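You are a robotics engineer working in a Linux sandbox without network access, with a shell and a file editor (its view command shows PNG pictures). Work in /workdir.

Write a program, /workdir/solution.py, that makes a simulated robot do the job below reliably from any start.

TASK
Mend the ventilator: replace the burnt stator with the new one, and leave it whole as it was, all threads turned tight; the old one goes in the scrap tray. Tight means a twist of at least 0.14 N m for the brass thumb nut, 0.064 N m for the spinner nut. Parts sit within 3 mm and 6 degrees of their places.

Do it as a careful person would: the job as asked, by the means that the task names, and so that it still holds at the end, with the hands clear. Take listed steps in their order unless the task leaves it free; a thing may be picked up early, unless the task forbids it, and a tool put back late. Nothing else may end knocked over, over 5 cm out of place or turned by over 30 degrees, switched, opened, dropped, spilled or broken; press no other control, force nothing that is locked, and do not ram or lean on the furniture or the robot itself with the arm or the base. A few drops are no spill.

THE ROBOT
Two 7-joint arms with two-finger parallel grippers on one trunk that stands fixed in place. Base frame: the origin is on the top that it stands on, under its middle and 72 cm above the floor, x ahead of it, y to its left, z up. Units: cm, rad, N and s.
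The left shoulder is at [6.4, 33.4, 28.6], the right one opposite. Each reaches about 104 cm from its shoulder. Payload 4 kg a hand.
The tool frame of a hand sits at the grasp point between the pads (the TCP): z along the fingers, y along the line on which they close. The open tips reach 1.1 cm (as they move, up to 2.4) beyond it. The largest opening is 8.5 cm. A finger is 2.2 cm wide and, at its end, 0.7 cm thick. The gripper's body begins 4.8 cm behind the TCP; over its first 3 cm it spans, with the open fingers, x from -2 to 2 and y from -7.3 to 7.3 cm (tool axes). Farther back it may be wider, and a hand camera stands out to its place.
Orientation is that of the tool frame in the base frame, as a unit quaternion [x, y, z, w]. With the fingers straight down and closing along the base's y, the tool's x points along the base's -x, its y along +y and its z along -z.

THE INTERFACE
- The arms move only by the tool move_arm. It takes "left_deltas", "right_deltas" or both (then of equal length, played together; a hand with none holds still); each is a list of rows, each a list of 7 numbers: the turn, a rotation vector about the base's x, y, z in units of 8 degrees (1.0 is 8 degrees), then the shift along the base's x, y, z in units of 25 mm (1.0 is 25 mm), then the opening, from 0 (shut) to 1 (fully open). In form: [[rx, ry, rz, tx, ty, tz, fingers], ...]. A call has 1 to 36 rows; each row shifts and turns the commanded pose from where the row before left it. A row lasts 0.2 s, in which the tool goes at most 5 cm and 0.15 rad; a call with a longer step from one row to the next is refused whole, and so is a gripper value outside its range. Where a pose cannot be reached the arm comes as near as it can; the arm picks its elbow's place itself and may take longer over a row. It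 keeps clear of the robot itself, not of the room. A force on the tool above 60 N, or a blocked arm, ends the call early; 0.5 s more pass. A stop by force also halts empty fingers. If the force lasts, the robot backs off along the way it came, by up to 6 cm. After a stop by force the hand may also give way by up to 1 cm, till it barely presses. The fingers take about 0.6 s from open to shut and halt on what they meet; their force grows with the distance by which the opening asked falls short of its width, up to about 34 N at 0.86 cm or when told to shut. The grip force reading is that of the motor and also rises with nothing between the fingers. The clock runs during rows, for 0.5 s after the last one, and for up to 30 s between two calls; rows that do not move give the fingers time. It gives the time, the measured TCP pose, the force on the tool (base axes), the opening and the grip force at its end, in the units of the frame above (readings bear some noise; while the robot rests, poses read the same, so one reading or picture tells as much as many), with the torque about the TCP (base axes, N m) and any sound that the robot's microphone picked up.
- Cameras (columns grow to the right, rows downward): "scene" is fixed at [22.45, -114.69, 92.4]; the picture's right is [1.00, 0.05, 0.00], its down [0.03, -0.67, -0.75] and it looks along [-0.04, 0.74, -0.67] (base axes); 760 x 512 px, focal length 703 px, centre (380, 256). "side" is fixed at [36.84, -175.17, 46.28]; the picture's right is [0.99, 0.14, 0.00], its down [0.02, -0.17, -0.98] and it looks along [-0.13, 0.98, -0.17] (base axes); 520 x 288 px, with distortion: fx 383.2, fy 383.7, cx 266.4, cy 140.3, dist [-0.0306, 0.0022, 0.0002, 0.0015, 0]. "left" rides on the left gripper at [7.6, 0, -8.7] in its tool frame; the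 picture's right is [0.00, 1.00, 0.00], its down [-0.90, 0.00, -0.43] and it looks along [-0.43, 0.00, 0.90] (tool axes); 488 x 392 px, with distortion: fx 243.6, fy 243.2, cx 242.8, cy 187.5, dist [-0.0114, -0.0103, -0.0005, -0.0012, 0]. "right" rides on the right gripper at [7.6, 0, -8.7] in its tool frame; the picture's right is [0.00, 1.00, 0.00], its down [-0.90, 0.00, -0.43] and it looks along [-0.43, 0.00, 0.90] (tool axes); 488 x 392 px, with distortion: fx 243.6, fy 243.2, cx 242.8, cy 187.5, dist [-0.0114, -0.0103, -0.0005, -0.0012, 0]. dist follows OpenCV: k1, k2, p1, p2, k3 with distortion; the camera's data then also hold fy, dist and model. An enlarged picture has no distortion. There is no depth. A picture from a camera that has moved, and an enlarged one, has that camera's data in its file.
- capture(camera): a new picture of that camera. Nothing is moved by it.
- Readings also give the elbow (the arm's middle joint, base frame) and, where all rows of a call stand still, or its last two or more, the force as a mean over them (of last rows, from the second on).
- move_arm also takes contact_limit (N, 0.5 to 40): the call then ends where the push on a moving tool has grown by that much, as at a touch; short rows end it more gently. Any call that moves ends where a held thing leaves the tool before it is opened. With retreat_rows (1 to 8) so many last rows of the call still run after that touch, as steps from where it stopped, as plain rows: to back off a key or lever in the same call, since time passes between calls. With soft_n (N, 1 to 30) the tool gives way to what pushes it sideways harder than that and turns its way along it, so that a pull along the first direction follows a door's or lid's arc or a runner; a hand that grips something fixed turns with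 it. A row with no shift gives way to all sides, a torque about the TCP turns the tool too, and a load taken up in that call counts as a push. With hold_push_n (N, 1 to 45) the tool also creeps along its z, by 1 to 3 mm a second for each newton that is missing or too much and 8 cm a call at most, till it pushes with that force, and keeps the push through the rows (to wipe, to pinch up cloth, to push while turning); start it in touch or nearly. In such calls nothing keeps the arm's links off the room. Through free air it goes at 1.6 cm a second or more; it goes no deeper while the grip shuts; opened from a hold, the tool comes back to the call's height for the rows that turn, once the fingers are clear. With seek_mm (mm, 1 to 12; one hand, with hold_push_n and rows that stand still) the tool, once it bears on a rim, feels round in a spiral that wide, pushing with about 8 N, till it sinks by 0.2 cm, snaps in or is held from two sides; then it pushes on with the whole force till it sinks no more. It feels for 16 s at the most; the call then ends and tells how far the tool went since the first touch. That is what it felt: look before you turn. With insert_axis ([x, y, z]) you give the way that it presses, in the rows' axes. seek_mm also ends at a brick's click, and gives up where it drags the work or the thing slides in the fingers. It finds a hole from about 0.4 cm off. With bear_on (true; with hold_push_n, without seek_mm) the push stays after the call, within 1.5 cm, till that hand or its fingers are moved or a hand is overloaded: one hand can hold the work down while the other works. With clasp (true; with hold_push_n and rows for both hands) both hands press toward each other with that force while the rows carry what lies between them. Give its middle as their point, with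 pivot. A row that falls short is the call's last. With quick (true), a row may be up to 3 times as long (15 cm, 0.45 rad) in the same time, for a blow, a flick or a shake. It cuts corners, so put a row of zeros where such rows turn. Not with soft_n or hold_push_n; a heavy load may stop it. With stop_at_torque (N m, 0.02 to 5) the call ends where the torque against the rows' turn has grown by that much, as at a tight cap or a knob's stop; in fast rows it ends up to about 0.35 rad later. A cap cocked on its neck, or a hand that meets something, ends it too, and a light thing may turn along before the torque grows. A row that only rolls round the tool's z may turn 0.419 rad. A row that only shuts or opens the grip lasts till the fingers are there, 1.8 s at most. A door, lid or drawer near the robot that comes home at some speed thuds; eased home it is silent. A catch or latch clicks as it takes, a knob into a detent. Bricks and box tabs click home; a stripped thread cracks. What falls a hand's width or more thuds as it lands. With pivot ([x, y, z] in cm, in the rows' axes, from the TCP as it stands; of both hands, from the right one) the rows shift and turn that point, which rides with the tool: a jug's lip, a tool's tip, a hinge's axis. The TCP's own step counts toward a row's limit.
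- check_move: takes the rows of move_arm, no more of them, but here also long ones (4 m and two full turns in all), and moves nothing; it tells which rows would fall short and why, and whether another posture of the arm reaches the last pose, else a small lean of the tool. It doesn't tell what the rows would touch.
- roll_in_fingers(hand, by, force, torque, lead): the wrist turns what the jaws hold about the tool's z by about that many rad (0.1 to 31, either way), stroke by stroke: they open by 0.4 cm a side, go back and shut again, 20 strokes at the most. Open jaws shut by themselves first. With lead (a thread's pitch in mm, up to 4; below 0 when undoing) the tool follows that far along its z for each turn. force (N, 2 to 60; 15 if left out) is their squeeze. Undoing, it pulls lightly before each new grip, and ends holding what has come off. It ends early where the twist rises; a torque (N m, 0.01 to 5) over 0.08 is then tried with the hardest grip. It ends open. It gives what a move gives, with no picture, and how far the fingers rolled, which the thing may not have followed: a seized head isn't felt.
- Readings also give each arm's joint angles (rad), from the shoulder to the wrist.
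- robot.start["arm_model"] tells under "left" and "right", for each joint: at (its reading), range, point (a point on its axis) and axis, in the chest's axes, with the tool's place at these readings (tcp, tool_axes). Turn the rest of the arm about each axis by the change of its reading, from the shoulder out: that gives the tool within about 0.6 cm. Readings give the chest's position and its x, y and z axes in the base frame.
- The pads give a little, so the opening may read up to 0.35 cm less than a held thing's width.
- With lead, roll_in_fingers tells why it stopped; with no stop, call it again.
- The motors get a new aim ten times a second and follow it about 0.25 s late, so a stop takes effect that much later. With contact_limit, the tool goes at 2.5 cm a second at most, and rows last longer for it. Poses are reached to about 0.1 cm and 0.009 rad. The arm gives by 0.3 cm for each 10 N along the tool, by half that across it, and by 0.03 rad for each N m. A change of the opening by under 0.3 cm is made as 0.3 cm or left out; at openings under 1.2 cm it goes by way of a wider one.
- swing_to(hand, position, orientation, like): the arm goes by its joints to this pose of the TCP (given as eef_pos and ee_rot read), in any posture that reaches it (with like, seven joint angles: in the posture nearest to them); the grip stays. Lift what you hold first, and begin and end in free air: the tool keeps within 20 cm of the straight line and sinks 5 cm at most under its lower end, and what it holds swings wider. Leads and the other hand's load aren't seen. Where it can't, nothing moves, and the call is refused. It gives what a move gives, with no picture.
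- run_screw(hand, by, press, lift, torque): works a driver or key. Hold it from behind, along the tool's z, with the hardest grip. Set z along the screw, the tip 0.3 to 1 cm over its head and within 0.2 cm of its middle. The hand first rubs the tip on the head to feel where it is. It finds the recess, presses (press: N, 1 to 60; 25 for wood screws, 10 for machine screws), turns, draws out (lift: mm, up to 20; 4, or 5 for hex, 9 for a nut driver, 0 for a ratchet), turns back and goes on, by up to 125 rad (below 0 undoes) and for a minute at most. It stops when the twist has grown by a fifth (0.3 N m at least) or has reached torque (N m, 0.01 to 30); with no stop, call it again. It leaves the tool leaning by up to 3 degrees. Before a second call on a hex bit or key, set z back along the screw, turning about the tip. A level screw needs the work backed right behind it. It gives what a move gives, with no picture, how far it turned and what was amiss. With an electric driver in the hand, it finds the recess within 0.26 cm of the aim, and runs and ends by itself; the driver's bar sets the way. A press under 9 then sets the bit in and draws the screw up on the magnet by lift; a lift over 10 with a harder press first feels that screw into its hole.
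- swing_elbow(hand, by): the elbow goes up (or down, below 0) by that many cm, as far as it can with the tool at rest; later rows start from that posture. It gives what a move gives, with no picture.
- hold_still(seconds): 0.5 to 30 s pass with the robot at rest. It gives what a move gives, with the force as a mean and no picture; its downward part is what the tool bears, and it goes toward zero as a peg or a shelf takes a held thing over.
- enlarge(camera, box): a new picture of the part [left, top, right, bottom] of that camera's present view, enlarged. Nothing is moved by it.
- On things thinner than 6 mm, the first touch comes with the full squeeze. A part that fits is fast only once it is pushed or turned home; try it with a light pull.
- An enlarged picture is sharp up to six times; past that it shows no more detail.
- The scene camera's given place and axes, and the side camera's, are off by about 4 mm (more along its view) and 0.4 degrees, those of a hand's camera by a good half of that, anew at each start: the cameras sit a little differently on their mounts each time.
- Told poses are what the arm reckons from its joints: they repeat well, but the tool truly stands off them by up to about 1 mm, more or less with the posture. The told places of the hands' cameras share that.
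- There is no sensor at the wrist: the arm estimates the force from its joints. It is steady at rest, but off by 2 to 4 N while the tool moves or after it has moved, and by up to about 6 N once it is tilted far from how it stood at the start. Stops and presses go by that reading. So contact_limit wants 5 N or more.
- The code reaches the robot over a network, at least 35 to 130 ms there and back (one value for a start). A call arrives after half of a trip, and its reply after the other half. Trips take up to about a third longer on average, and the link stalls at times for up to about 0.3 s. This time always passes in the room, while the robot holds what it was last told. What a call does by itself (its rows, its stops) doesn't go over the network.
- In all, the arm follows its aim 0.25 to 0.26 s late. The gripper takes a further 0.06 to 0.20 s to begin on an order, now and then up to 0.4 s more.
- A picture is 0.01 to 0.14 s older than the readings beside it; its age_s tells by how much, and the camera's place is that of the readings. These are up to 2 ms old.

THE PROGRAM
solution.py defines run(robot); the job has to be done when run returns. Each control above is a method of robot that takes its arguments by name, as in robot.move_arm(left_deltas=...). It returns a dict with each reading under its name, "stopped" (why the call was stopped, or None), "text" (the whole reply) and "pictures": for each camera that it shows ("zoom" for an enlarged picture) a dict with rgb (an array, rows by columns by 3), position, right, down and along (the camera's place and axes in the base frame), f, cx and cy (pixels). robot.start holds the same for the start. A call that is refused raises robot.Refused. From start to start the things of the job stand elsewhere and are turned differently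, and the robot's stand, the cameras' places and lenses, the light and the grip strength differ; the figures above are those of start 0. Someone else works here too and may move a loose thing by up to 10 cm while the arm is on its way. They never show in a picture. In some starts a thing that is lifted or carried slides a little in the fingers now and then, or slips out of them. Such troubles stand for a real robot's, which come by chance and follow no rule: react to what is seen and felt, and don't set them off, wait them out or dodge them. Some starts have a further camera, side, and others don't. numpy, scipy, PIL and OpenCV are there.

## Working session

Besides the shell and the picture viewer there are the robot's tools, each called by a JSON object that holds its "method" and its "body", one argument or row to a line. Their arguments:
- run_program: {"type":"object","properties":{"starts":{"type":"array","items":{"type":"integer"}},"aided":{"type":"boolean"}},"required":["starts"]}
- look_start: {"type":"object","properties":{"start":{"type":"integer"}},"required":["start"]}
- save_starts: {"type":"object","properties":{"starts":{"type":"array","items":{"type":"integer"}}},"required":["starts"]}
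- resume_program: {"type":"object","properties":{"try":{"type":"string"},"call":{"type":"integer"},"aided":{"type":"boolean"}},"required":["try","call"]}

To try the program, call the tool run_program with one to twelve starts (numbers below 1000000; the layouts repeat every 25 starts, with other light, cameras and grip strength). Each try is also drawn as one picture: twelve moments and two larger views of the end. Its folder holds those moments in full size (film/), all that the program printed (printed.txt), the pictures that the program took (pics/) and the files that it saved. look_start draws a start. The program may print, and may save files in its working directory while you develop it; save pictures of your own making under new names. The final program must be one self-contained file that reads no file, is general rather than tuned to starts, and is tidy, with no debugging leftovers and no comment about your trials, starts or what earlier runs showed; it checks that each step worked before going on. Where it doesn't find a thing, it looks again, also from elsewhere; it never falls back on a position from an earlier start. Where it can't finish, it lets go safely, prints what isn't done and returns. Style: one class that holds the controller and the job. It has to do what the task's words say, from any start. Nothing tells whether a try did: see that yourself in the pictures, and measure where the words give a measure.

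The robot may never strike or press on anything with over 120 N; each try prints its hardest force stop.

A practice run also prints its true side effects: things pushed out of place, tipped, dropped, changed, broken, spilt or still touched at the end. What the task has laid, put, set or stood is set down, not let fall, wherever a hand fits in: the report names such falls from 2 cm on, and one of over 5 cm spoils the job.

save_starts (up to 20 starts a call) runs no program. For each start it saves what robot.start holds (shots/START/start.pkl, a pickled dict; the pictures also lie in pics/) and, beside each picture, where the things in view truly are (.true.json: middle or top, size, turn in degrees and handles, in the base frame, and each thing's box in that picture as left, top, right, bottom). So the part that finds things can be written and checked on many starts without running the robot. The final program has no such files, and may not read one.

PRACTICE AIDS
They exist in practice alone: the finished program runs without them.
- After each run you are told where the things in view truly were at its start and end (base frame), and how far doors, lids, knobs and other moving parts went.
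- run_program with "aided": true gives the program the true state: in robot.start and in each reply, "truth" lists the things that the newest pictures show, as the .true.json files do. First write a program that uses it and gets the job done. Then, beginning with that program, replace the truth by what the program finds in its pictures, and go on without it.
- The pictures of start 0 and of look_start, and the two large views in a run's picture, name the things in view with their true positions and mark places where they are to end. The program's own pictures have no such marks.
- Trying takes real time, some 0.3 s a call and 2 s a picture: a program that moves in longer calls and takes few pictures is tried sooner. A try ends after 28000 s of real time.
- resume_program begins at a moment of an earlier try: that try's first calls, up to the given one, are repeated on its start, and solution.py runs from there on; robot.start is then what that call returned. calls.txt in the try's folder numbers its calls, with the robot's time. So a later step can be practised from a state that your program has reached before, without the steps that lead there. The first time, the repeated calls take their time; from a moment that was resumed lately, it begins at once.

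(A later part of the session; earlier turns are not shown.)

```bash
cd /workdir && sed -n 145,205p src/20_arm.py; cat src/50_survey.py
```

```text
        half, tip = gap / 2, self.tip(gap)
        side = [(0, half + 0.4, tip - 1.1, 1.1), (0, half + 0.7, tip - 2.9, 1.3),
                (0, half + 1.5, tip - 4.9, 1.9), (0, 3.7 + 0.42 * half, tip - 7.4, 1.7),
                (0, 5.0 + 0.22 * half, -9.0, 1.7), (6.0, 2.6, -15.6, 2.6)]
        balls = np.array(side + [(x, -y, z, r) for x, y, z, r in side]
                         + [(0, 0, -7.4, 2.8), (0, 0, -11, 4.0), (8.3, 0, -10.1, 2.1), (-4.3, 0, -11, 1.9),
                            (0, 0, -15, 4.2), (0, 0, -19, 4.4), (0, 0, -23, 4.4), (0, 0, -27, 4.8)])
        place, turn, points, _ = self.chain(hand, q)
        centres = place[:, None] + balls[:, :3] @ turn.transpose(0, 2, 1)
        along = np.linspace(0, 1, 7)[None, :, None]
        links = np.concatenate([points[:, a, None] * (1 - along) + points[:, b, None] * along
                                for a, b in ((1, 3), (3, 5))], 1)
        return (centres, balls[:, 3]), (links, np.repeat([6.0, 5.0], 7))

    def spheres(self, hand, q=None, gap=FULL_GAP):
        """The arm in these postures, or as it stands now, as spheres: x, y, z, radius."""
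        if q is None:
            q, gap = self.joints(hand)[None], self.now[hand + "_finger_gap"]
        return np.vstack([np.c_[centres.reshape(-1, 3), np.tile(radii, len(q))]
                          for centres, radii in self.body(hand, q, gap)])

    def load(self, hand, q):
        """Spheres round the held part, for a batch of postures."""
        held = self.arm[hand].held
        centres, radii = self.bulk(held.name, held.pose)
        place, turn = self.chain(hand, q)[:2]
        return place[:, None] + centres @ turn.transpose(0, 2, 1), radii

    @staticmethod
    def apart(centres, radii, balls):
        distance = np.linalg.norm(centres[:, :, None] - balls[:, :3], axis=3)
        return (distance - radii[:, None] - balls[:, 3]).min((1, 2))

    @staticmethod
    def above(centres, radii, columns):
        """Least distance from spheres to upright columns (x, y, radius, top)."""
        out = np.linalg.norm(centres[:, :, None, :2] - columns[:, :2], axis=3) - columns[:, 2]
        over = centres[:, :, None, 2] - columns[:, 3]
        distance = np.hypot(np.maximum(out, 0), np.maximum(over, 0)) + np.minimum(np.maximum(out, over), 0)
        return (distance - radii[:, None]).min((1, 2))

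    def outline(self, name):
        """A known thing as upright columns: x, y, radius, top."""
        kind, (place, turn) = self.kind(name), self.things[name]
        if turn[2, 2] < 0.999:
            centres, radii = self.bulk(name, (place, turn))
            return np.c_[centres[:, :2], radii, centres[:, 2] + radii]
        if kind == "base":
            shape = [(x, y, 2.2, self.BASE_TOP) for x in (-4.6, -1.5, 1.5, 4.6) for y in (-5.6, -2.8, 0, 2.8, 5.6)]
        elif kind == "rotor":
            shape = [(0, 0, 3.7, 6.0), (0, 0, 0.5, self.SHAFT_TOP)]
            shape += [(*stud[:2], 0.5, self.STUD_TOP) for stud in self.STUDS.values()]
        elif kind == "tray":
            shape = [(*(self.spin(side) @ [6.6, along, 0])[:2], 0.7, 2.5)
                     for side in (0, 90, 180, 270) for along in np.arange(-6.4, 6.5, 1.6)] + [(0, 0, 6.5, -2.0)]
        elif kind == "stator":
            shape = [(0, 0, 3.7, 4.3)] + [(x, y, 1.3, 3.2) for x in (-2.5, 2.5) for y in (-2.5, 2.5)]
        else:
            part = self.part(name)
            shape = [(0, 0, part.radius, min(part.height, 2.3)), (0, 0, part.width / 2, part.height)]
        shape = np.array(shape, float)
    # ------------------------------------------------------------------ finding things

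    def lookouts(self, hand, place, height, count):
        """Reachable poses that look down on a place from different sides, in the order of the wrist's turn."""
        for lean in (0, -25, 25):
            yaws = np.arange(0, 360, 20.0)
            turns = self.tool(yaws, lean)
            places = place - height * turns[:, :, 2]
            usable = np.flatnonzero(self.ease(hand, places, turns, self.FULL_GAP) > -3.0)
            if len(usable) >= 4:
                wrist = self.postures(hand, places[usable], turns[usable])[0][:, 6]
                order = [usable[index] for index in np.argsort(wrist) if abs(wrist[index]) < 2.3]
                if len(order) >= 4:
                    picks = [order[round(index)] for index in np.linspace(0, len(order) - 1, count)]
                    return list(zip(places[picks], turns[picks]))
        return []

    def vantage(self, place, height, count):
        """The hand that is the better placed to look at a place, and its lookouts."""
        hands = sorted(self.HANDS, key=lambda hand: abs(np.linalg.norm(self.arm[hand].points[0] - place) - 42.0))
        for higher, hand in product((0.0, 7.0, 14.0), hands):
            if poses := self.lookouts(hand, place, height + higher, count):
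                break
        return hand, poses

    def tour(self, hand, poses):
        """Go to those of the poses that the hand can get to, and give a picture at each."""
        self.rest(self.other(hand))
        for pose in poses:
            try:
                self.travel(hand, pose, self.FULL_GAP)
            except self.Blocked:
                continue
            yield self.snap(hand)

    def overlooks(self, hand):
        """Poses that together show this hand's half of the bench."""
        side = self.arm[hand].side
        return [(np.array([x, y * side, 36.0]), self.tool(yaw * side, lean))
                for x, y, yaw, lean in ((28, 55, 75, -20), (34, 42, 20, 0), (26, 16, -25, 0), (22, -8, -50, -15))]

    def chart(self, views):
        """Note the bare bench; whatever else stands on it and is not known becomes an obstacle."""
        bare = np.zeros_like(self.bare)
        for view in views:
            close = np.linalg.norm(self.cells - view.eye, axis=2) < 2.0 * view.eye[2]
            bare |= close & (self.sample(self.bench_mask(view), self.project(view, self.cells)) > 0.99)
        pieces = ndimage.label(ndimage.binary_opening(bare, iterations=2))[0]
        self.bare = pieces == np.argmax(np.bincount(pieces[pieces > 0], minlength=2))
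        self.columns = np.zeros((0, 4))
        self.sides = np.percentile(self.cells[self.bare][:, 1], (0.5, 99.5))
        self.front = np.percentile(np.where(self.bare, self.cells[..., 0], -99).max(0), 70)
        known = self.distances(self.cells.reshape(-1, 3)).reshape(self.bare.shape) < 2.0
        bench = ndimage.binary_closing(self.bare | known, iterations=2) | self.bare
        depth = ndimage.distance_transform_edt(~bench) * self.CELL
        behind = np.maximum.accumulate(self.bare[::-1], axis=0)[::-1]
        solid = (behind & (depth > 0.9) & (depth < 12))[::5, ::5]
        self.columns = np.c_[self.cells[::5, ::5][solid][:, :2], np.full(solid.sum(), 1.8),
                             np.minimum(30.0, 4.0 + 2.5 * depth[::5, ::5][solid])]

    def distances(self, places, skip=()):
        """How far these places lie from the nearest thing that stands on the bench."""
        columns = np.vstack([self.obstacles(skip), np.r_[self.MAST[0, :2], 8.0, 0.0]])
        return np.concatenate([(np.linalg.norm(chunk[:, None, :2] - columns[:, :2], axis=2) - columns[:, 2]).min(1)
                               for chunk in np.array_split(places, 1 + len(places) // 3000)])

    def clearing(self, hand):
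        """A place with much bare bench round it, over which the hand can turn freely."""
        share = ndimage.uniform_filter(self.bare.astype(float), 41)[::8, ::8].ravel()
        places, yaws = self.cells[::8, ::8].reshape(-1, 3)[share > 0.45], np.arange(0, 360, 60.0)
        ease = self.ease(hand, np.repeat(places + 14.0 * self.UP, len(yaws), axis=0),
                         self.tool(np.tile(yaws, len(places))), self.FULL_GAP)
        free = (ease.reshape(len(places), -1) > -2.0).mean(1)
        return places[np.argmax(free + share[share > 0.45] - np.linalg.norm(places - self.things["base"][0], axis=1) / 120)]

    def survey(self):
        """Look the bench over, calibrate the hands' cameras and find the ventilator, the new stator and the tray."""
        for hand in sorted(self.HANDS, key=lambda hand: -abs(self.arm[hand].aim[0][1])):
            self.raise_elbow(hand)
            self.rest(hand)
        views = []

        def gather(hand, poses):
            for view in self.tour(hand, poses):
                views.append(view)
                bench = [np.dstack(self.tints(own)[:2])[self.bench_mask(own) > 0] for own in views if own.hand == hand]
                self.arm[hand].tint = np.median(np.vstack(bench + [self.arm[hand].tint]), axis=0)
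                for name in {"tray", "new stator"} - set(self.things):
                    self.sight(view, name)

        for hand in self.HANDS:
            gather(hand, self.overlooks(hand))
        blades = self.part("impeller").seat + self.looks("impeller").level
        fans = [blob for view in views for blob in self.blobs([view], "impeller", [blades])]
        if not fans:
            raise RuntimeError("the ventilator is nowhere to be seen")
        fan = np.array(max(fans)[1]) * [1, 1, 0]
        self.place_fan((fan, np.eye(3)), 0.0)
        self.helper, self.worker = sorted(self.HANDS, key=lambda hand: np.linalg.norm(self.arm[hand].points[0] - fan))
        first = len(views)
        gather(self.worker, self.lookouts(self.worker, fan, 28.0, 4))
        close = slice(first, len(views))
        self.chart(views)
        for hand in (self.helper, self.worker):
            gather(hand, self.lookouts(hand, self.clearing(hand), 14.0, 3))
            if self.calibrate(hand, [view for view in views if view.hand == hand]) < 40:
                raise RuntimeError("the %s hand's camera shows too little of the bench" % hand)
        views = [self.view(view.picture, view.hand) for view in views]
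        base, agreement = self.fit(views[close] or views, "base", (fan, np.eye(3)), (2.5, 2.5, 0, 90))
        if agreement < 0.18:
            raise RuntimeError("the ventilator's base cannot be made out")
        self.place_fan(base, self.blade_yaw(views[close] or views, base[0] + self.UP * self.part("impeller").seat, 0.0))
        for name in {"tray", "new stator"} - set(self.things):
            self.search(name)
        self.chart(views)

    def look_round(self, name, place):
        """Look for a thing round a place. Returns whether it is found, or None where no hand can look."""
        if name not in self.lost:
            hand, poses = self.vantage(place, 22.0, 3)
            return any(self.sight(view, name) for view in self.tour(hand, poses)) if poses else None
        hand, poses = self.vantage(place, 20.0 + self.part(name).radius, 4)
        if views := list(self.tour(hand, poses)):
            return any(self.examine(name, point) for point in self.guesses(views, name, np.arange(0.8, 17.0, 1.2)))
        return None

    def search(self, name):
        """Look for a thing where it was expected, then farther and farther away."""
        expected = self.things.get(name, self.things["base"])[0] * [1, 1, 0]
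        places, covered = self.cells[::16, ::16][self.bare[::16, ::16]], []
        if self.look_round(name, expected):
            return
        for place in places[np.argsort(np.linalg.norm(places - expected, axis=1))]:
            if all(np.linalg.norm(place - other) > 18.0 for other in covered):
                found = self.look_round(name, place)
                if found:
                    return
                if found is not None:
                    covered.append(place)
        raise RuntimeError("the %s is nowhere to be seen" % name)

    def place_fan(self, base, blades):
        """Book the ventilator's parts as built in, given the pose of its base and the yaw of its blades."""
        self.things.update(base=base, rotor=base)
        for name in ("burnt stator", "new stator", *self.STACK):
            offset = self.STUDS.get(name, np.zeros(3))
            self.seats[name] = self.compose(base, (offset + self.UP * self.part(name).seat, self.spin(self.bearing(offset))))
        self.seats["impeller"], self.blades_at_first = (self.seats["impeller"][0], self.spin(blades)), blades
        self.built, self.fast = {"burnt stator", *self.STACK}, {"spinner", *self.STUDS}
        self.things.update({name: (self.seats[name][0].copy(), self.seats[name][1]) for name in self.built})
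```

```bash
cd /workdir && cat src/60_handle.py
```

```text
    # ------------------------------------------------------------------ choosing grips and places

    def motor(self):
        """The names of all that is on the base now."""
        return {"base", "rotor"} | self.built

    def opening(self, width):
        return min(self.FULL_GAP, width + 1.4)

    def grip_pose(self, name, place, yaw, lean):
        """The tool pose that grips an upright part at a place; arrays of places and yaws give arrays."""
        part, turn, slant = self.part(name), self.tool(yaw, lean), np.radians(abs(lean))
        beyond = (part.hold - part.floor - 1.1 * np.sin(slant)) / np.cos(slant)
        return place + self.UP * part.hold + turn[..., 2] * (beyond - self.tip(part.width)), turn

    def backed(self, pose):
        """The pose from which the camera shows what lies between the fingers at the given one."""
        return pose[0] + 7.0 * self.UP - 4.0 * pose[1][..., 2], pose[1]

    def headroom(self, name):
        """The height at which a part is clear of the shaft or stud that it goes on."""
        return self.STUD_TOP + 1.8 if self.kind(name) == "nut" else self.CLEAR

    def grip_ease(self, name, hand, lean, places, yaws, at_motor=False):
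        """The ease of each grip, with its approach."""
        pose = self.grip_pose(name, np.broadcast_to(places, (len(yaws), 3)), yaws, lean)
        gap, skip = self.opening(self.part(name).width), {name} | (self.motor() if at_motor else set())
        ease = self.ease(hand, *pose, gap, skip)
        lift = self.headroom(name) - self.part(name).seat if at_motor else 4.5
        for others in (self.backed(pose)[0], pose[0] + lift * self.UP):
            usable = np.isfinite(ease)
            ease[usable] = np.minimum(ease[usable], self.ease(hand, others[usable], pose[1][usable], gap, skip))
        if at_motor:
            twist = yaws - self.yaw(self.seats[name])
            if self.kind(name) == "nut":
                ease[np.abs(self.wrap(twist, 180)) > 16] = -np.inf
            elif name == "shell":
                ease -= np.abs(self.wrap(twist - 45, 180)) / 15
        return ease

    def grips(self, name, hand, lean):
        """The tool yaws with which this hand could take the part where it is, and their ease."""
        yaws = self.yaw(self.things[name]) + np.arange(0, 360, {"stator": 90.0, "shell": 15.0}.get(self.kind(name), 30.0))
        ease = self.grip_ease(name, hand, lean, self.things[name][0], yaws, name in self.built)
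        return yaws[np.isfinite(ease)], ease[np.isfinite(ease)]

    def ways(self, name, at_motor=True):
        """Hands and leans for handling a part, the preferred ones first."""
        hands = (self.helper, self.worker) if self.kind(name) == "stator" else (self.worker, self.helper)
        leans = self.part(name).leans + (() if at_motor else (0, -22, 20, -35, 35))
        return [(hand, lean) for lean in dict.fromkeys(leans) for hand in hands]

    def graspable(self, name):
        """Whether a hand can take an upright part from where it stands on the bench."""
        return any(len(self.grips(name, *way)[0]) for way in self.ways(name, False))

    def spots(self, name):
        """Free places on the bench for a part, the best first."""
        edge = ndimage.distance_transform_edt(ndimage.binary_closing(self.bare, iterations=3)) * self.CELL
        usable = (edge > 1.5) & (self.within_edges(self.cells) > 2.2 + self.part(name).width / 2)
        places = self.cells[::3, ::3][usable[::3, ::3]]
        # Reserved places stay free, and so does the room that a leaning hand needs round a part.
        kept = [(other, self.things[other][0]) for other in {"new stator", *self.lost} & set(self.things) - self.built]
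        spare = self.distances(places, {name})
        for other, place in kept + list(self.reserved.items()):
            if other != name:
                radius = max(self.part(other).radius, 7.0 * (other in ("new stator", *self.lost)))
                spare = np.minimum(spare, np.linalg.norm((places - place)[:, :2], axis=1) - radius)
        spare -= self.part(name).radius
        cost = (0.1 * np.linalg.norm(places - self.things["base"][0], axis=1)
                + 0.7 * np.maximum(4.0 - spare, 0) + 0.35 * np.maximum(11.0 - self.within_edges(places), 0))
        order = np.argsort(cost)
        return places[order][spare[order] > 0.8]

    def landing(self, name, hand, lean, from_yaw, onward=None):
        """The best free place and tool yaw for setting a part down, or None; onward rates them further."""
        spots = self.spots(name)
        for least, chunk in product((-2.5, -5.0), np.array_split(spots, 1 + len(spots) // 12)):
            places, yaws = np.repeat(chunk, 12, axis=0), np.tile(from_yaw + np.arange(-180, 180, 30.0), len(chunk))
            ease = self.grip_ease(name, hand, lean, places, yaws) - np.abs(yaws - from_yaw) / 150
            usable = np.flatnonzero(ease > least)
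            if onward and len(usable):
                usable = usable[onward(places[usable], yaws[usable])]
            if len(usable):
                best = usable[np.argmax(ease[usable])]
                return places[best], yaws[best]
        return None

    def plan_parking(self, name, onward=None):
        """A grip, as hand, lean and yaw, and a place with a yaw for moving a part to the bench; None if there is none."""
        plans = []
        for hand, lean in self.ways(name, name in self.built):
            yaws, ease = self.grips(name, hand, lean)
            if len(yaws) and (landing := self.landing(name, hand, lean, yaws[np.argmax(ease)], onward)):
                plans.append(((hand, lean, yaws[np.argmax(ease)]), landing))
                if self.within_edges(landing[0]) > 6.0:
                    break
        return max(plans, key=lambda plan: self.within_edges(plan[1][0]), default=None)

    def plan_carry(self, name, goal, ways, at_motor):
        """A grip, and the goal with a tool yaw, for carrying a part to a pose; None if there is none."""
        turns = self.yaw(goal) - self.yaw(self.things[name]) + np.arange(0, 360, self.part(name).period)
        for hand, lean in ways:
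            yaws, ease = self.grips(name, hand, lean)
            if len(yaws):
                ends = yaws[:, None] + turns
                distinct, index = np.unique(np.round(ends % 360, 3), return_inverse=True)
                ease = (ease[:, None] - np.abs(self.wrap(turns)) / 150
                        + self.grip_ease(name, hand, lean, goal[0], distinct, at_motor)[index.reshape(ends.shape)])
                best = np.unravel_index(np.argmax(ease), ease.shape)
                if np.isfinite(ease[best]):
                    return (hand, lean, yaws[best[0]]), (goal[0], ends[best])
        return None

    def onward(self, name):
        """A test of places and yaws on the bench: can a grip that suits the motor take the part from there?"""
        turns = np.arange(0, 360, 90.0)
        ways = [way for way in self.ways(name)
                if np.isfinite(self.grip_ease(name, *way, self.seats[name][0], self.yaw(self.seats[name]) + turns, True)).any()]
        return lambda places, yaws: np.any([self.grip_ease(name, *way, places, yaws + turn) > -2.5
                                            for way in ways for turn in turns], axis=0)

    # ------------------------------------------------------------------ handling parts

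    def close_in(self, hand, pose, leeway=0.0):
        """Lower the open fingers to a pose, or to a touch within a leeway of it. Returns False after backing out."""
        arm = self.arm[hand]
        start, near = arm.aim, (0.4 * pose[0] + 0.6 * self.backed(pose)[0], pose[1])
        if not self.reaches(hand, [near, pose]):
            arm.barred.append(pose)
        elif self.glide(hand, near) and self.glide(hand, pose, stride=0.5, contact_limit=9):
            self.settle(hand, pose)
            return True
        elif np.linalg.norm(arm.aim[0] - pose[0]) < leeway:
            self.shift(hand, 0.1 * self.UP)
            return True
        self.glide(hand, start, stride=2.0)
        return False

    def pinch(self, hand, width, leeway=0.25):
        """Close the fingers on something of this width and ease their squeeze. Returns False after backing out."""
        gap = self.grip(hand, max(width - 1.2, 0.0))
        if abs(gap - width + 0.05) < leeway:
            self.grip(hand, gap - self.SQUEEZE)
            return True
        self.grip(hand, self.opening(width))
        self.glide(hand, self.backed(self.arm[hand].aim), stride=2.0)
        return False

    def reach_for(self, name, hand, lean, yaw):
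        """Look at a part and put the open fingers round it. Returns False when it has to be planned anew."""
        self.rest(self.other(hand))
        expected = self.things[name]
        self.travel(hand, self.backed(self.grip_pose(name, expected[0], yaw, lean)), self.opening(self.part(name).width))
        if not self.inspect(hand, name):
            if name in self.built or not self.sight(self.snap(hand), name):
                self.lose(name)
            return False
        turned = self.wrap(self.yaw(self.things[name]) - self.yaw(expected))
        if np.linalg.norm(self.things[name][0] - expected[0]) > 0.9 or abs(turned) > 8:
            return False
        return self.close_in(hand, self.grip_pose(name, self.things[name][0], yaw + turned, lean))

    def take(self, name, hand, lean, yaw):
        """Grip a part and lift it clear. Returns whether the hand has it."""
        arm, width = self.arm[hand], self.part(name).width
        if not self.reach_for(name, hand, lean, yaw):
            return False
        if not self.pinch(hand, width):
            self.lose(name)
            return False
        thing = self.things.pop(name)
        place, turn = self.compose(self.invert(self.pose(hand)), thing)
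        arm.held = SimpleNamespace(name=name, width=width, lean=lean, pose=(place * [1, 0, 1], turn),
                                   twist=self.hand_yaw(hand) - self.yaw(thing))
        if name in self.built:
            self.built.remove(name)
            if name == "impeller":
                self.seats[name] = self.seats[name][0], thing[1] @ self.spin(0.6 * self.KEY_PLAY)
            fit = self.STUD_TOP + 0.3 if self.kind(name) in ("stator", "nut") else self.SHAFT_TOP + 0.3
            self.shift(hand, self.UP * (fit - thing[0][2]), stride=0.35)
            self.shift(hand, self.UP * (self.headroom(name) - fit), stride=1.5)
        else:
            self.shift(hand, self.UP * 4.0, stride=1.0)
        return True

    def carrying(self, hand, place, yaw):
        """The tool pose that holds the part upright at a place, with about this tool yaw."""
        held = self.arm[hand].held
        return self.compose((place, self.spin(yaw - held.twist)), self.invert(held.pose))

    def held_height(self, hand):
        return self.compose(self.pose(hand), self.arm[hand].held.pose)[0][2]

    def let_go(self, hand, height):
        """Open the fingers round a part that stands at this height, back away and see that it stays."""
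        held = self.arm[hand].held
        self.release(hand)
        self.things[held.name][0][2] = height
        self.grip(hand, self.opening(held.width))
        self.glide(hand, self.backed(self.arm[hand].aim), stride=1.5)
        if held.name in self.lost or not self.inspect(hand, held.name):
            self.lose(held.name)

    def set_down(self, hand, place, yaw):
        """Lower the held part onto a free place. Returns False, still holding it, if something is in the way."""
        arm = self.arm[hand]
        name, hover = arm.held.name, self.carrying(hand, place + 4.5 * self.UP, yaw)
        if np.linalg.norm(hover[0] - arm.aim[0]) > 1.0 or np.abs(hover[1] - arm.aim[1]).max() > 0.1:
            self.travel(hand, hover)
        if name in self.lost or not self.inspect_held(hand):
            self.lose(name)
        leeway = 2.2 if name in self.lost else 0.9
        self.glide(hand, self.carrying(hand, place + 3.5 * self.UP, yaw), stride=1.0, contact_limit=9)
        for _ in range(2):
            self.glide(hand, self.carrying(hand, place - 0.6 * leeway * self.UP, yaw), stride=0.4, contact_limit=6)
            if self.held_height(hand) < place[2] + leeway:
                self.let_go(hand, place[2])
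                return True
            self.shift(hand, 0.5 * self.UP)
        self.shift(hand, 4.0 * self.UP, stride=1.5)
        return False

    def put_aside(self, hand, landing=None):
        """Stand the held part on the bench."""
        arm = self.arm[hand]
        name = arm.held.name
        for _ in range(4):
            landing = landing or self.landing(name, hand, arm.held.lean, self.hand_yaw(hand))
            if landing is None:
                break
            if self.set_down(hand, *landing):
                return
            self.columns = np.vstack([self.columns, (*landing[0][:2], 2.0 + self.part(name).radius, 4.5)])
            landing = None
        raise RuntimeError("there is no free place for the %s" % name)

    def insert(self, hand, yaw):
        """Lower the held part onto its seat, feeling round for the holes; if it does not go home, it stays in the hand."""
        arm = self.arm[hand]
        name, seat = arm.held.name, self.entry(arm.held.name)
        over = np.r_[seat[:2], self.headroom(name)]
        self.travel(hand, self.carrying(hand, over, yaw))
        if not self.inspect_held(hand):
            return
        height = {"stator": self.STUD_TOP - 0.6, "nut": self.STUD_TOP + 0.4}.get(self.kind(name), self.SHAFT_TOP + 0.4)
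        self.glide(hand, self.carrying(hand, over, yaw), stride=1.0)
        for count, (offset, turn) in enumerate(self.probes(name)):
            if count % 4 == 1 and not self.inspect_held(hand):
                break
            pose = self.carrying(hand, np.r_[seat[:2], height] + offset, yaw + turn)
            self.glide(hand, pose, stride=1.0, contact_limit=12)
            self.settle(hand, pose)
            self.shift(hand, self.UP * (seat[2] - 0.35 - height), stride=0.3, contact_limit=6)
            if self.held_height(hand) < seat[2] + 0.22:
                self.built.add(name)
                self.let_go(hand, seat[2])
                return
            height = self.held_height(hand) + 0.35
            self.shift(hand, 0.35 * self.UP)
        else:
            if name == "impeller":
                self.seats[name] = self.seats[name][0], self.seats[name][1] @ self.spin(120.0)
        self.shift(hand, self.UP * (over[2] - height), stride=0.5)

    def entry(self, name):
        """Where a part comes to rest when it is lowered onto its seat; a nut rests on its thread's start."""
        thread = self.THREADS.get(self.kind(name))
        return self.seats[name][0] + self.UP * (thread.turns * thread.pitch if thread else 0.0)

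    def probes(self, name):
        """Small shifts and turns to try, one after the other, while a part does not go down."""
        turns = {"shell": (1.5, -1.5), "stator": (1.5, -1.5), "impeller": (20, -20, 45, -45)}.get(self.kind(name), ())
        ring = [(0.13 * self.heading(angle), 0.0) for angle in (0, 180, 60, 240, 120, 300)]
        return [(np.zeros(3), turn) for turn in (0.0, 0.0, *turns)] + ring
```

```bash
cd /workdir && cat src/65_fallen.py
```

```text
    # ------------------------------------------------------------------ fallen parts

    def examine(self, name, point):
        """Look closely at a point from several sides and book a lost part that lies there. Returns whether it does."""
        part, looks = self.part(name), self.looks(name)
        hand, poses = self.vantage(point, 15.0 + part.radius, 4)
        views = [self.zoom(hand, point, max(looks.field, 0.8 * part.radius) + 0.5) for _ in self.tour(hand, poses)]
        shares = [self.share(view, name, (point - looks.level * self.UP, np.eye(3))) for view in views]
        views = [view for view, share in zip(views, shares) if share > max(0.1, 0.5 * max(shares))]
        if len(views) < 2:
            return False
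        pose, agreement = self.fit_freely(views, self.kind(name), point)
        others = [self.middle(other, self.things[other]) for other in set(self.seats) & set(self.things) - set(self.lost)]
        if agreement < max(looks.sure + 0.02, 0.36) or np.linalg.norm(others - self.middle(name, pose), axis=1).min() < 1.6:
            return False
        if self.tilt(pose) < 25.0:
            square = part.period in (90, 180)
            turn = self.spin(self.yaw(pose)) if square else self.seats[name][1]
            place = self.middle(name, pose) - self.UP * part.height / 2
            upright, as_upright = self.fit(views, self.kind(name), (place, turn), (0.5, 0.5, 0.9, 6 * square))
            if as_upright > 0.92 * agreement:
                pose = upright
                if name == "impeller":
                    pose = pose[0], self.spin(self.blade_yaw(views, pose[0], self.yaw(self.things[name])))
        self.things[name] = pose
        if self.tilt(pose) < 0.1 and self.stands_well(name):
            self.lost.remove(name)
        return True

    def stands_well(self, name):
        """Whether an upright part is home on its seat or stands free on the bench; if so, its height is put right."""
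        place, seat = self.things[name][0], self.seats[name][0]
        seated = np.linalg.norm((place - seat)[:2]) < 0.6
        height = np.clip(place[2], seat[2], self.entry(name)[2]) if seated else self.support(place)
        if abs(place[2] - height) > 0.55:
            return False
        place[2] = height
        if seated:
            self.built.add(name)
            self.fast |= {name} & {"spinner", *self.STUDS}
        return seated or name == "burnt stator" and self.in_tray(name) or height == 0.0 and self.graspable(name)

    def rescues(self, name):
        """Grips for a part that lies anyhow, the best first, each with the lean that then rights it most and the tilt left."""
        pose, yaws, found = self.things[name], np.arange(0, 360, 6.0), []
        middle = self.middle(name, pose)
        floor = max(self.support(middle), middle[2] - self.depth(name, self.tilt(pose))) + 0.12
        for (level, width, sides, slant), lean in product(self.HOLDS[self.kind(name)], range(-60, 46, 15)):
            turns, slope = self.tool(yaws, lean), abs(np.sin(np.radians(lean)))
            lines = np.array([self.heading(side) for side in sides] or [self.UP]) @ pose[1].T
            askew = np.degrees(np.arccos(np.minimum(np.abs(turns[:, :, 1] @ lines.T).max(1), 1.0)))
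            axis = pose[1][:, 2] @ turns
            righting = np.degrees(np.arctan2(-axis[:, 0], -axis[:, 2])) if sides else np.zeros(len(yaws))
            # A part that cannot be righted in one go is laid on its side.
            final = np.clip(righting - 90.0 * np.sign(righting) * (np.abs(righting) > 95.0), -50.0, 45.0)
            left = np.abs(righting - final) if sides else np.full(len(yaws), 90.0)
            beyond = 0.45 - 1.1 * np.abs(np.sin(np.radians(righting))) * (slant < 90)
            tips = pose[0] + level * pose[1][:, 2] + beyond[:, None] * turns[:, :, 2]
            # A pad that would touch the floor is slid up along its edge, and then raised.
            lack = np.maximum(floor + 1.1 * slope - tips[:, 2], 0)[:, None]
            slide = np.minimum(lack / slope, 0.8) if lean else 0.0
            places = (tips + slide * np.sign(turns[:, 2:, 0]) * turns[:, :, 0] + (lack - slide * slope) * self.UP
                      - self.tip(width) * turns[:, :, 2])
            cost = left / 12 + askew / 3 + abs(lean) / 40 + np.abs(final) / 60 + 3.0 * ((left > 95.0) | (not sides))
            index = np.flatnonzero((askew < 16.0) & (np.abs(righting) <= slant))
            for hand in self.HANDS:
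                grips, gap = (places[index], turns[index]), self.opening(width)
                ease = np.minimum(self.ease(hand, *grips, gap, {name}, margin=-0.6), self.ease(hand, *self.backed(grips), gap))
                found += [SimpleNamespace(rating=rating - cost[i], hand=hand, pose=(places[i], turns[i]), yaw=yaws[i],
                                          width=width, lean=final[i], left=left[i])
                          for i, rating in zip(index, ease) if np.isfinite(rating)]
        return sorted(found, key=lambda grip: -grip.rating)

    def plan_rescue(self, name):
        """The best grip for a part that lies anyhow, with the part's pose in the righted hand and a landing; or None."""
        tried = set()
        for grip in self.rescues(name):
            if (grip.hand, round(grip.lean / 20)) in tried:
                continue
            tried.add((grip.hand, round(grip.lean / 20)))
            righted = self.compose((np.zeros(3), self.tool(0.0, grip.lean)), self.compose(self.invert(grip.pose), self.things[name]))

            def onward(places, yaws, toward=self.bearing(righted[1][:, 2])):
                return np.any([self.grip_ease(name, hand, lean, places, yaws + toward + 180.0 * (lean < 0)) > -2.5
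                               for hand in self.HANDS for lean in (45, -45)], axis=0)

            if landing := self.landing(name, grip.hand, grip.lean, grip.yaw, onward if grip.left > 25.0 else None):
                return grip, righted, landing
        return None

    def stand_up(self, name, grip, righted, landing):
        """Take a part from where it lies, turn it upright as far as the hand can, and set it on a free place."""
        hand, arm, lean = grip.hand, self.arm[grip.hand], np.radians(grip.lean)
        self.rest(self.other(hand))
        self.travel(hand, self.backed(grip.pose), self.opening(grip.width))
        if not (self.close_in(hand, grip.pose, 0.6) and self.pinch(hand, grip.width, 0.4)):
            arm.barred.append(grip.pose)
            return
        pose, foot = self.things.pop(name), self.middle(name, righted)
        foot[2] = min(foot[2] - self.depth(name, grip.left), -self.tip(grip.width) * np.cos(lean) - 1.1 * abs(np.sin(lean)))
        arm.held = SimpleNamespace(name=name, width=grip.width, lean=grip.lean, twist=0.0,
                                   pose=self.compose((np.zeros(3), self.tool(0.0, grip.lean).T), (foot, np.eye(3))))
        middle, rise = self.middle(name, pose), 5.0
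        if np.linalg.norm((middle - self.things["base"][0])[:2]) < 3.0 + self.part(name).radius:
            rise = max(rise, min(self.CLEAR - middle[2] + self.depth(name, self.tilt(pose)), 13.0))
        if self.shift(hand, rise * self.UP, stride=0.4, contact_limit=25):
            self.put_aside(hand, landing)
        else:
            arm.barred.append(grip.pose)
            self.glide(hand, grip.pose, stride=0.4, contact_limit=9)
            self.let_go(hand, 0.0)

    def plan_nudge(self, name):
        """A hand, a pose and a shift with which its finger tips push a part out into the open; None if there are none."""
        middle, radius = self.middle(name, self.things[name]), self.part(name).radius
        yaws, leans = np.array(list(product(range(0, 360, 20), range(-60, 46, 15)))).T
        turns, plans = np.array([self.tool(*angles) for angles in zip(yaws, leans)]), []
        lifts = np.outer(self.support(middle) + 0.25 + 1.1 * np.abs(np.sin(np.radians(leans))), self.UP)
        places = middle * [1, 1, 0] + lifts - self.tip(self.NUDGE_GAP) * turns[:, :, 2]
        for angle, aside, hand in product(range(0, 360, 15), (0.0, -0.8, 0.8), self.HANDS):
            ahead = self.heading(angle)
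            path = middle + np.outer(np.arange(7.0), ahead)
            room, inside = self.distances(path, {name}), self.within_edges(path)
            if room.min() < min(room[0], radius) - 0.4 or inside.min() < min(inside[0], 6.0) - 0.4:
                continue
            starts = places - (radius + 1.6) * ahead + aside * self.heading(angle + 90)
            ease = self.ease(hand, starts, turns, self.NUDGE_GAP, margin=-0.6) - abs(aside) + np.minimum(3.0 * turns[:, :, 2] @ ahead, 0)
            shifts = [self.backed((0.0, turns))[0]] + [length * ahead for length in range(1, 7)]
            for length, shift in enumerate(shifts):
                usable = np.isfinite(ease)
                ease[usable] += self.ease(hand, (starts + shift)[usable], turns[usable], self.NUDGE_GAP, {name}, margin=-0.6) / 7
                best = np.argmax(ease)
                if length in (4, 6) and np.isfinite(ease[best]):
                    grips = np.isfinite(self.ease(hand, places + shift - ahead / 2, turns, self.opening(2 * radius), {name})).sum()
                    plans.append((ease[best] + 2.0 * np.sqrt(grips), hand, (starts[best], turns[best]), shift))
        return max(plans, key=lambda plan: plan[0])[1:] if plans else None

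    def nudge(self, hand, start, shift):
        """Push a part along with the finger tips."""
        self.rest(self.other(hand))
        self.travel(hand, self.backed(start), self.NUDGE_GAP)
        self.arm[hand].barred.append(start)
        if self.close_in(hand, start, 0.4):
            self.shift(hand, shift, stride=0.3, contact_limit=12)
            self.glide(hand, start, self.backed(start), stride=1.0)

    def regain(self, name):
        """Find a lost part and, unless it stands well, stand it on the bench; a part that is in the way is moved first."""
        self.free_blades()
        covered = name == "spinner" and "impeller" in self.built
        if not covered:
            self.search(name)
        elif not self.look_round(name, self.things[name][0] * [1, 1, 0]):
            return self.park("impeller")
        if name not in self.lost:
            return None
        if plan := self.plan_rescue(name):
            return self.stand_up(name, *plan)
        loose = self.loose() - {name} | ({"impeller"} if covered else set())
        room = {other: np.linalg.norm((self.things[other][0] - self.things[name][0])[:2]) - self.part(other).radius for other in loose}
        if min(room.values(), default=np.inf) < 7.0:
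            return self.park(min(room, key=room.get))
        if plan := self.plan_nudge(name):
            return self.nudge(*plan)
        raise RuntimeError("no hand can get at the %s" % name)
```

```bash
cd /workdir && cat src/70_job.py
```

```text
    # ------------------------------------------------------------------ threads

    def stroke(self, name):
        """The widest and easiest stroke with which the worker can turn a nut: its middle yaw, lean and rolls."""
        yaws, rated = self.yaw(self.seats[name]) + np.arange(0, 360, 6.0), []
        for lean in (0, 3, -3, 6, -6):
            middles = self.grip_ease(name, self.worker, lean, self.things[name][0], yaws, True)
            for (yaw, ease), half in product(zip(yaws, middles), range(int(self.THREADS[self.kind(name)].sweep / 2), 23, -6)):
                if np.isfinite(ease) and (name == "spinner" or abs(self.wrap(yaw - yaws[0], 180)) + half < 49):
                    rolls = np.linspace(-half, half, 1 + int(np.ceil(half / 12)))
                    rated.append((ease + half / 8 - abs(lean) / 4, SimpleNamespace(name=name, yaw=yaw, lean=lean, rolls=rolls)))
        for _, stroke in sorted(rated, key=lambda item: -item[0]):
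            poses = self.on_nut(stroke, stroke.rolls)
            wrist = self.postures(self.worker, *poses)[0][:, 6]
            ease = self.ease(self.worker, *poses, self.part(name).width + 0.8, self.motor())
            if np.isfinite(ease).all() and np.abs(wrist).max() < 2.85 and np.ptp(wrist) < 3.0:
                return stroke
        raise RuntimeError("no hand can turn the %s" % name)

    def on_nut(self, stroke, roll=0.0):
        """The tool pose on a nut at a point of a stroke; an array of rolls gives arrays."""
        place, turn = self.grip_pose(stroke.name, self.things[stroke.name][0], stroke.yaw, stroke.lean)
        return place + np.zeros(np.shape(roll) + (3,)), turn @ self.spin(-roll)

    def bar_blades(self, stroke):
        """Put the helper's shut fingers between two blades, so that the rotor cannot turn. Returns whether they are there."""
        fan, hand = self.things["base"][0], self.helper
        turning = self.postures(self.worker, *self.on_nut(stroke, stroke.rolls))[0]
        rival = self.spheres(self.worker, turning, self.opening(self.part("spinner").width))
        poses = []
        for gap, skew, lean in product((0, 120, 240), (0, -15, 15, -30, 30), (50, 40, 60)):
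            side = self.yaw(self.things["impeller"]) + self.BLADE_GAP + gap
            turn = self.tool(side + skew, lean)
            poses.append((fan + 7.2 * self.heading(side) + 10.3 * self.UP - self.tip(0) * turn[:, 2], turn, abs(skew) / 60))
        places, turns, skews = map(np.array, zip(*poses))
        ease = self.ease(hand, places, turns, 0.0, self.motor(), rival) - skews
        if not np.isfinite(ease).any():
            raise RuntimeError("no hand can hold the impeller")
        pose = places[np.argmax(ease)], turns[np.argmax(ease)]
        try:
            self.travel(hand, (pose[0] + 4.0 * self.UP - 4.0 * pose[1][:, 2], pose[1]), 0.0)
        except self.Blocked:
            self.arm[hand].barred.append(pose)
            return False
        if self.glide(hand, pose, stride=0.5, contact_limit=9):
            return True
        self.free_blades()
        return False

    def free_blades(self):
        """Take the helper's fingers out from between the blades, if they are there."""
        arm = self.arm[self.helper]
        if arm.gap == 0.0:
            self.shift(self.helper, 4.0 * self.UP - 4.0 * arm.aim[1][:, 2], stride=1.0)
            self.rest(self.helper)

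    def start_turning(self, name):
        """Set the worker's open fingers round a nut on its thread. Returns the stroke, or None if they did not get there."""
        stroke = self.stroke(name)
        if self.reach_for(name, self.worker, stroke.lean, stroke.yaw):
            if name != "spinner" or self.bar_blades(stroke):
                return stroke
            self.glide(self.worker, self.backed(self.on_nut(stroke)), stride=1.5)
        return None

    def stop_turning(self, stroke):
        """Take the hands off a nut."""
        self.free_blades()
        self.glide(self.worker, self.on_nut(stroke), gap=self.part(stroke.name).width + 0.8)
        self.glide(self.worker, self.backed(self.on_nut(stroke)), stride=1.5)

    def engaged(self, name):
        """By how many turns a nut is on its thread."""
        return (self.entry(name)[2] - self.things[name][0][2]) / self.THREADS[self.kind(name)].pitch

    def wind(self, stroke, turns, squeeze):
        """Turn a nut stroke by stroke, following its thread; turns above zero undo it. Returns False if the hand is stopped."""
        name, rolls = stroke.name, stroke.rolls * np.sign(turns)
        width, place = self.part(name).width, self.things[name][0]
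        self.glide(self.worker, self.on_nut(stroke, rolls[0]), gap=width + 0.7)
        for _ in range(int(np.ceil(abs(turns) * 360 / (np.ptp(stroke.rolls) - 3.0)))):
            steps = [(*self.on_nut(stroke, roll), width - squeeze) for roll in rolls]
            steps.append((*steps[-1][:2], width + 0.7))
            rise = self.THREADS[self.kind(name)].pitch * (rolls[-1] - rolls[0]) / 360
            place[2] = np.clip(place[2] + rise, self.seats[name][0][2], self.entry(name)[2])
            if not self.play(self.worker, steps + [(*self.on_nut(stroke, roll), width + 0.7) for roll in rolls[-2::-1]]):
                self.grip(self.worker, width + 0.7)
                return False
        return True

    def comes_off(self, stroke):
        """Try a nut with a light pull and leave it where it was."""
        hand, width = self.worker, self.part(stroke.name).width
        self.glide(hand, self.on_nut(stroke), gap=width + 0.7)
        self.grip(hand, width - 1.0)
        free = self.shift(hand, 0.6 * self.UP, stride=0.1, contact_limit=6)
        missing = self.now[hand + "_finger_gap"] < width - 0.6
        if not missing:
            self.glide(hand, self.on_nut(stroke), stride=0.2)
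        self.grip(hand, width + 0.7)
        return free or missing

    def undo(self, name):
        """Unscrew a nut until it yields to a light pull."""
        if stroke := self.start_turning(name):
            for extra in (0.3, 0.7, 1.5, 3.0):
                if not self.wind(stroke, self.engaged(name) + extra, 0.6):
                    break
                if self.comes_off(stroke):
                    self.fast.discard(name)
                    break
            self.stop_turning(stroke)

    def tighten(self, stroke):
        """Turn a nut until the twist has risen. Returns whether it is tight."""
        hand, name = self.worker, stroke.name
        for _ in range(14):
            self.glide(hand, self.on_nut(stroke, stroke.rolls[-1] - 3.0), gap=self.part(name).width + 0.7)
            self.now = self.robot.roll_in_fingers(hand=hand, by=float(np.radians(min(86.0, np.ptp(stroke.rolls) - 6.0))),
                                                  force=15.0, torque=self.THREADS[self.kind(name)].twist)
            self.arm[hand].aim, self.arm[hand].gap = self.pose(hand), self.now[hand + "_finger_gap"]
            if "torque asked for" in (self.now["stopped"] or ""):
                self.things[name][0][2] = self.seats[name][0][2]
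                return not self.comes_off(stroke)
        return False

    def centre_impeller(self, stroke):
        """Tightening leaves the shaft at one end of its play in the hub: turn it to the middle, and both to where they stood."""
        hand, width, roll = self.worker, self.part("spinner").width, stroke.rolls[0]

        def blades():
            sector = self.hand_yaw(hand) + np.array([-60.0, 60.0])
            return self.blade_yaw([self.snap(hand)], self.seats["impeller"][0], self.blades_at_first, sector)

        def turn(by):
            end = np.clip(roll + by, stroke.rolls[0], min(stroke.rolls[0] + 56.0, stroke.rolls[-1]))
            self.glide(hand, self.on_nut(stroke, end))
            return end

        self.glide(hand, self.on_nut(stroke, roll), gap=width + 0.7)
        self.grip(hand, width - 0.6)
        centred = blades() - roll - self.KEY_PLAY
        for _ in range(5):
            missing = self.wrap(blades() - roll - centred, 120)
            if missing < 1.5:
                break
            roll = turn(missing)
        roll = turn(-10.0)
        self.free_blades()
        self.glide(hand, self.on_nut(stroke, max(roll + self.blades_at_first - blades(), stroke.rolls[0] - 12.0)))
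        self.grip(hand, width + 0.7)

    def screw_on(self, name):
        """Run a nut down its thread and tighten it; one that does not get tight is taken off for a new start."""
        if stroke := self.start_turning(name):
            self.fast.add(name)
            turns = self.THREADS[self.kind(name)].turns - (0.5 if name == "spinner" else 0.0)
            wound = self.wind(stroke, min(self.engaged(name) - turns, 0.0), 0.4)
            if wound and self.tighten(stroke):
                self.tight.add(name)
                if name == "spinner":
                    self.centre_impeller(stroke)
            self.stop_turning(stroke)
            if wound and name not in self.tight:
                self.undo(name)
                if name in self.built - self.fast:
                    self.park(name)

    # ------------------------------------------------------------------ the job

    def park(self, name, onward=None):
        """Take a part off the motor, or from where it stands, and stand it on a free place."""
        self.reserved.pop(name, None)
        if name not in self.built and (name in self.lost or not self.graspable(name)):
            self.lose(name)
            return
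        plan = self.plan_parking(name, onward)
        name, (grip, landing) = (name, plan) if plan else self.make_room(name, onward)
        if self.take(name, *grip):
            self.put_aside(grip[0], landing)

    def loose(self):
        """The parts that wait on the bench."""
        return {"new stator", *self.STACK} & set(self.things) - self.built

    def make_room(self, name, onward):
        """Another part whose place is needed for this one, and the plan for moving it away."""
        for other in sorted(self.loose() - {name}, key=lambda other: (self.part(other).radius, other)):
            pose = self.things.pop(other)
            plan = self.plan_parking(name, onward)
            self.things[other] = pose
            if plan:
                self.reserved[name] = plan[1][0]
                if plan := self.plan_parking(other):
                    return other, plan
                del self.reserved[name]
        raise RuntimeError("no hand can move the %s to a free place" % name)

    def in_tray(self, name):
        return np.abs(self.compose(self.invert(self.things["tray"]), self.things[name])[0]).max() < 2.8

    def scrap(self, name):
        """Stand a part in the tray."""
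        self.search("tray")
        place, turn = self.things["tray"]
        plan = self.plan_carry(name, (place + self.UP * self.TRAY_FLOOR, turn), self.ways(name, name in self.built), False)
        if plan is None:
            self.scrapped = self.in_tray(name)
            if not self.scrapped:
                self.park(name)
        elif self.take(name, *plan[0]):
            hand, (goal, yaw) = plan[0][0], plan[1]
            self.travel(hand, self.carrying(hand, goal + 4.5 * self.UP, yaw))
            view = self.snap(hand)
            there = self.tray_as_booked(view) or self.sight(view, "tray") and np.linalg.norm(self.things["tray"][0] - place) < 1.0
            self.scrapped = there and self.set_down(hand, goal, yaw) and self.in_tray(name) and name not in self.lost

    def install(self, name):
        """Fetch a part from the bench and seat it on the motor."""
        plan = self.plan_carry(name, self.seats[name], self.ways(name), True)
        if plan is None:
            self.park(name, self.onward(name))
            return
        (hand, lean, yaw), (place, end_yaw) = plan
        self.rest(self.other(hand))
        self.travel(hand, self.backed(self.grip_pose(name, place, end_yaw, lean)), self.opening(self.part(name).width))
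        self.inspect_seat(hand, name)
        if self.take(name, hand, lean, yaw):
            missing = self.yaw(self.seats[name]) - end_yaw + self.arm[hand].held.twist
            self.insert(hand, end_yaw + self.wrap(missing, self.part(name).period))

    def next_step(self):
        """The step that is due, as a method and its argument; None when the job is done."""
        for hand, arm in self.arm.items():
            if arm.held:
                return self.put_aside, hand
        if self.lost:
            return self.regain, self.lost[-1]
        for name in reversed(self.STACK):
            if name in self.built and "burnt stator" in self.built:
                return self.undo if name in self.fast else self.park, name
        if not self.scrapped:
            return self.scrap, "burnt stator"
        for name in ("new stator", *self.STACK):
            if name not in self.built:
                return self.install, name
            if self.kind(name) in self.THREADS and name not in self.tight:
                return self.screw_on, name
        return None

    def unbar(self):
        """Forget which poses the arms have failed to reach. Returns whether there were any."""
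        barred = any(arm.barred for arm in self.arm.values())
        for arm in self.arm.values():
            arm.barred.clear()
        return barred

    def withdraw(self):
        """Take the empty hands out to their sides."""
        self.free_blades()
        for hand in sorted(self.HANDS, key=lambda hand: self.arm[hand].aim[0][2], reverse=True):
            if not self.arm[hand].held:
                self.rest(hand)

    def attempt(self, step, argument):
        """Take a step; where only poses that failed before are left for it, the arms start afresh from their sides."""
        try:
            step(argument)
        except RuntimeError:
            if not self.unbar():
                raise
            self.withdraw()

    def mend(self):
        """The whole job; a step that has not worked is due again."""
        self.survey()
        for name in ("impeller", "shell"):
            if plan := self.plan_parking(name):
                self.reserved[name] = plan[1][0]
        visits = Counter()
        while step := self.next_step():
            stage = frozenset(self.built), len(self.fast), len(self.tight), self.scrapped
            if not visits[stage]:
                self.unbar()
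            visits[stage] += 1
            if visits[stage] > 20:
                raise RuntimeError("the step %s (%s) fails again and again" % (step[0].__name__, step[1]))
            with suppress(self.Slipped, self.Blocked):
                self.attempt(*step)
        self.withdraw()

    def give_up(self, reason):
        """Set down what is held, take the hands away and say what is left to do."""
        for hand, arm in self.arm.items():
            try:
                if arm.held:
                    self.put_aside(hand)
                if arm.aim[0][2] < 24.0:
                    self.grip(hand, min(self.FULL_GAP, self.now[hand + "_finger_gap"] + 1.0))
                    self.shift(hand, 8.0 * self.UP, stride=1.0, contact_limit=15)
                self.rest(hand)
            except (RuntimeError, self.Blocked, self.Slipped, self.robot.Refused):
                print("The %s hand could not be taken clear." % hand)
        print("The ventilator is not mended: %s." % reason)


def run(robot):
    mender = Mender(robot)
    try:
        mender.mend()
    except (RuntimeError, Mender.Blocked, Mender.Slipped, robot.Refused) as trouble:
        mender.give_up(trouble)
```

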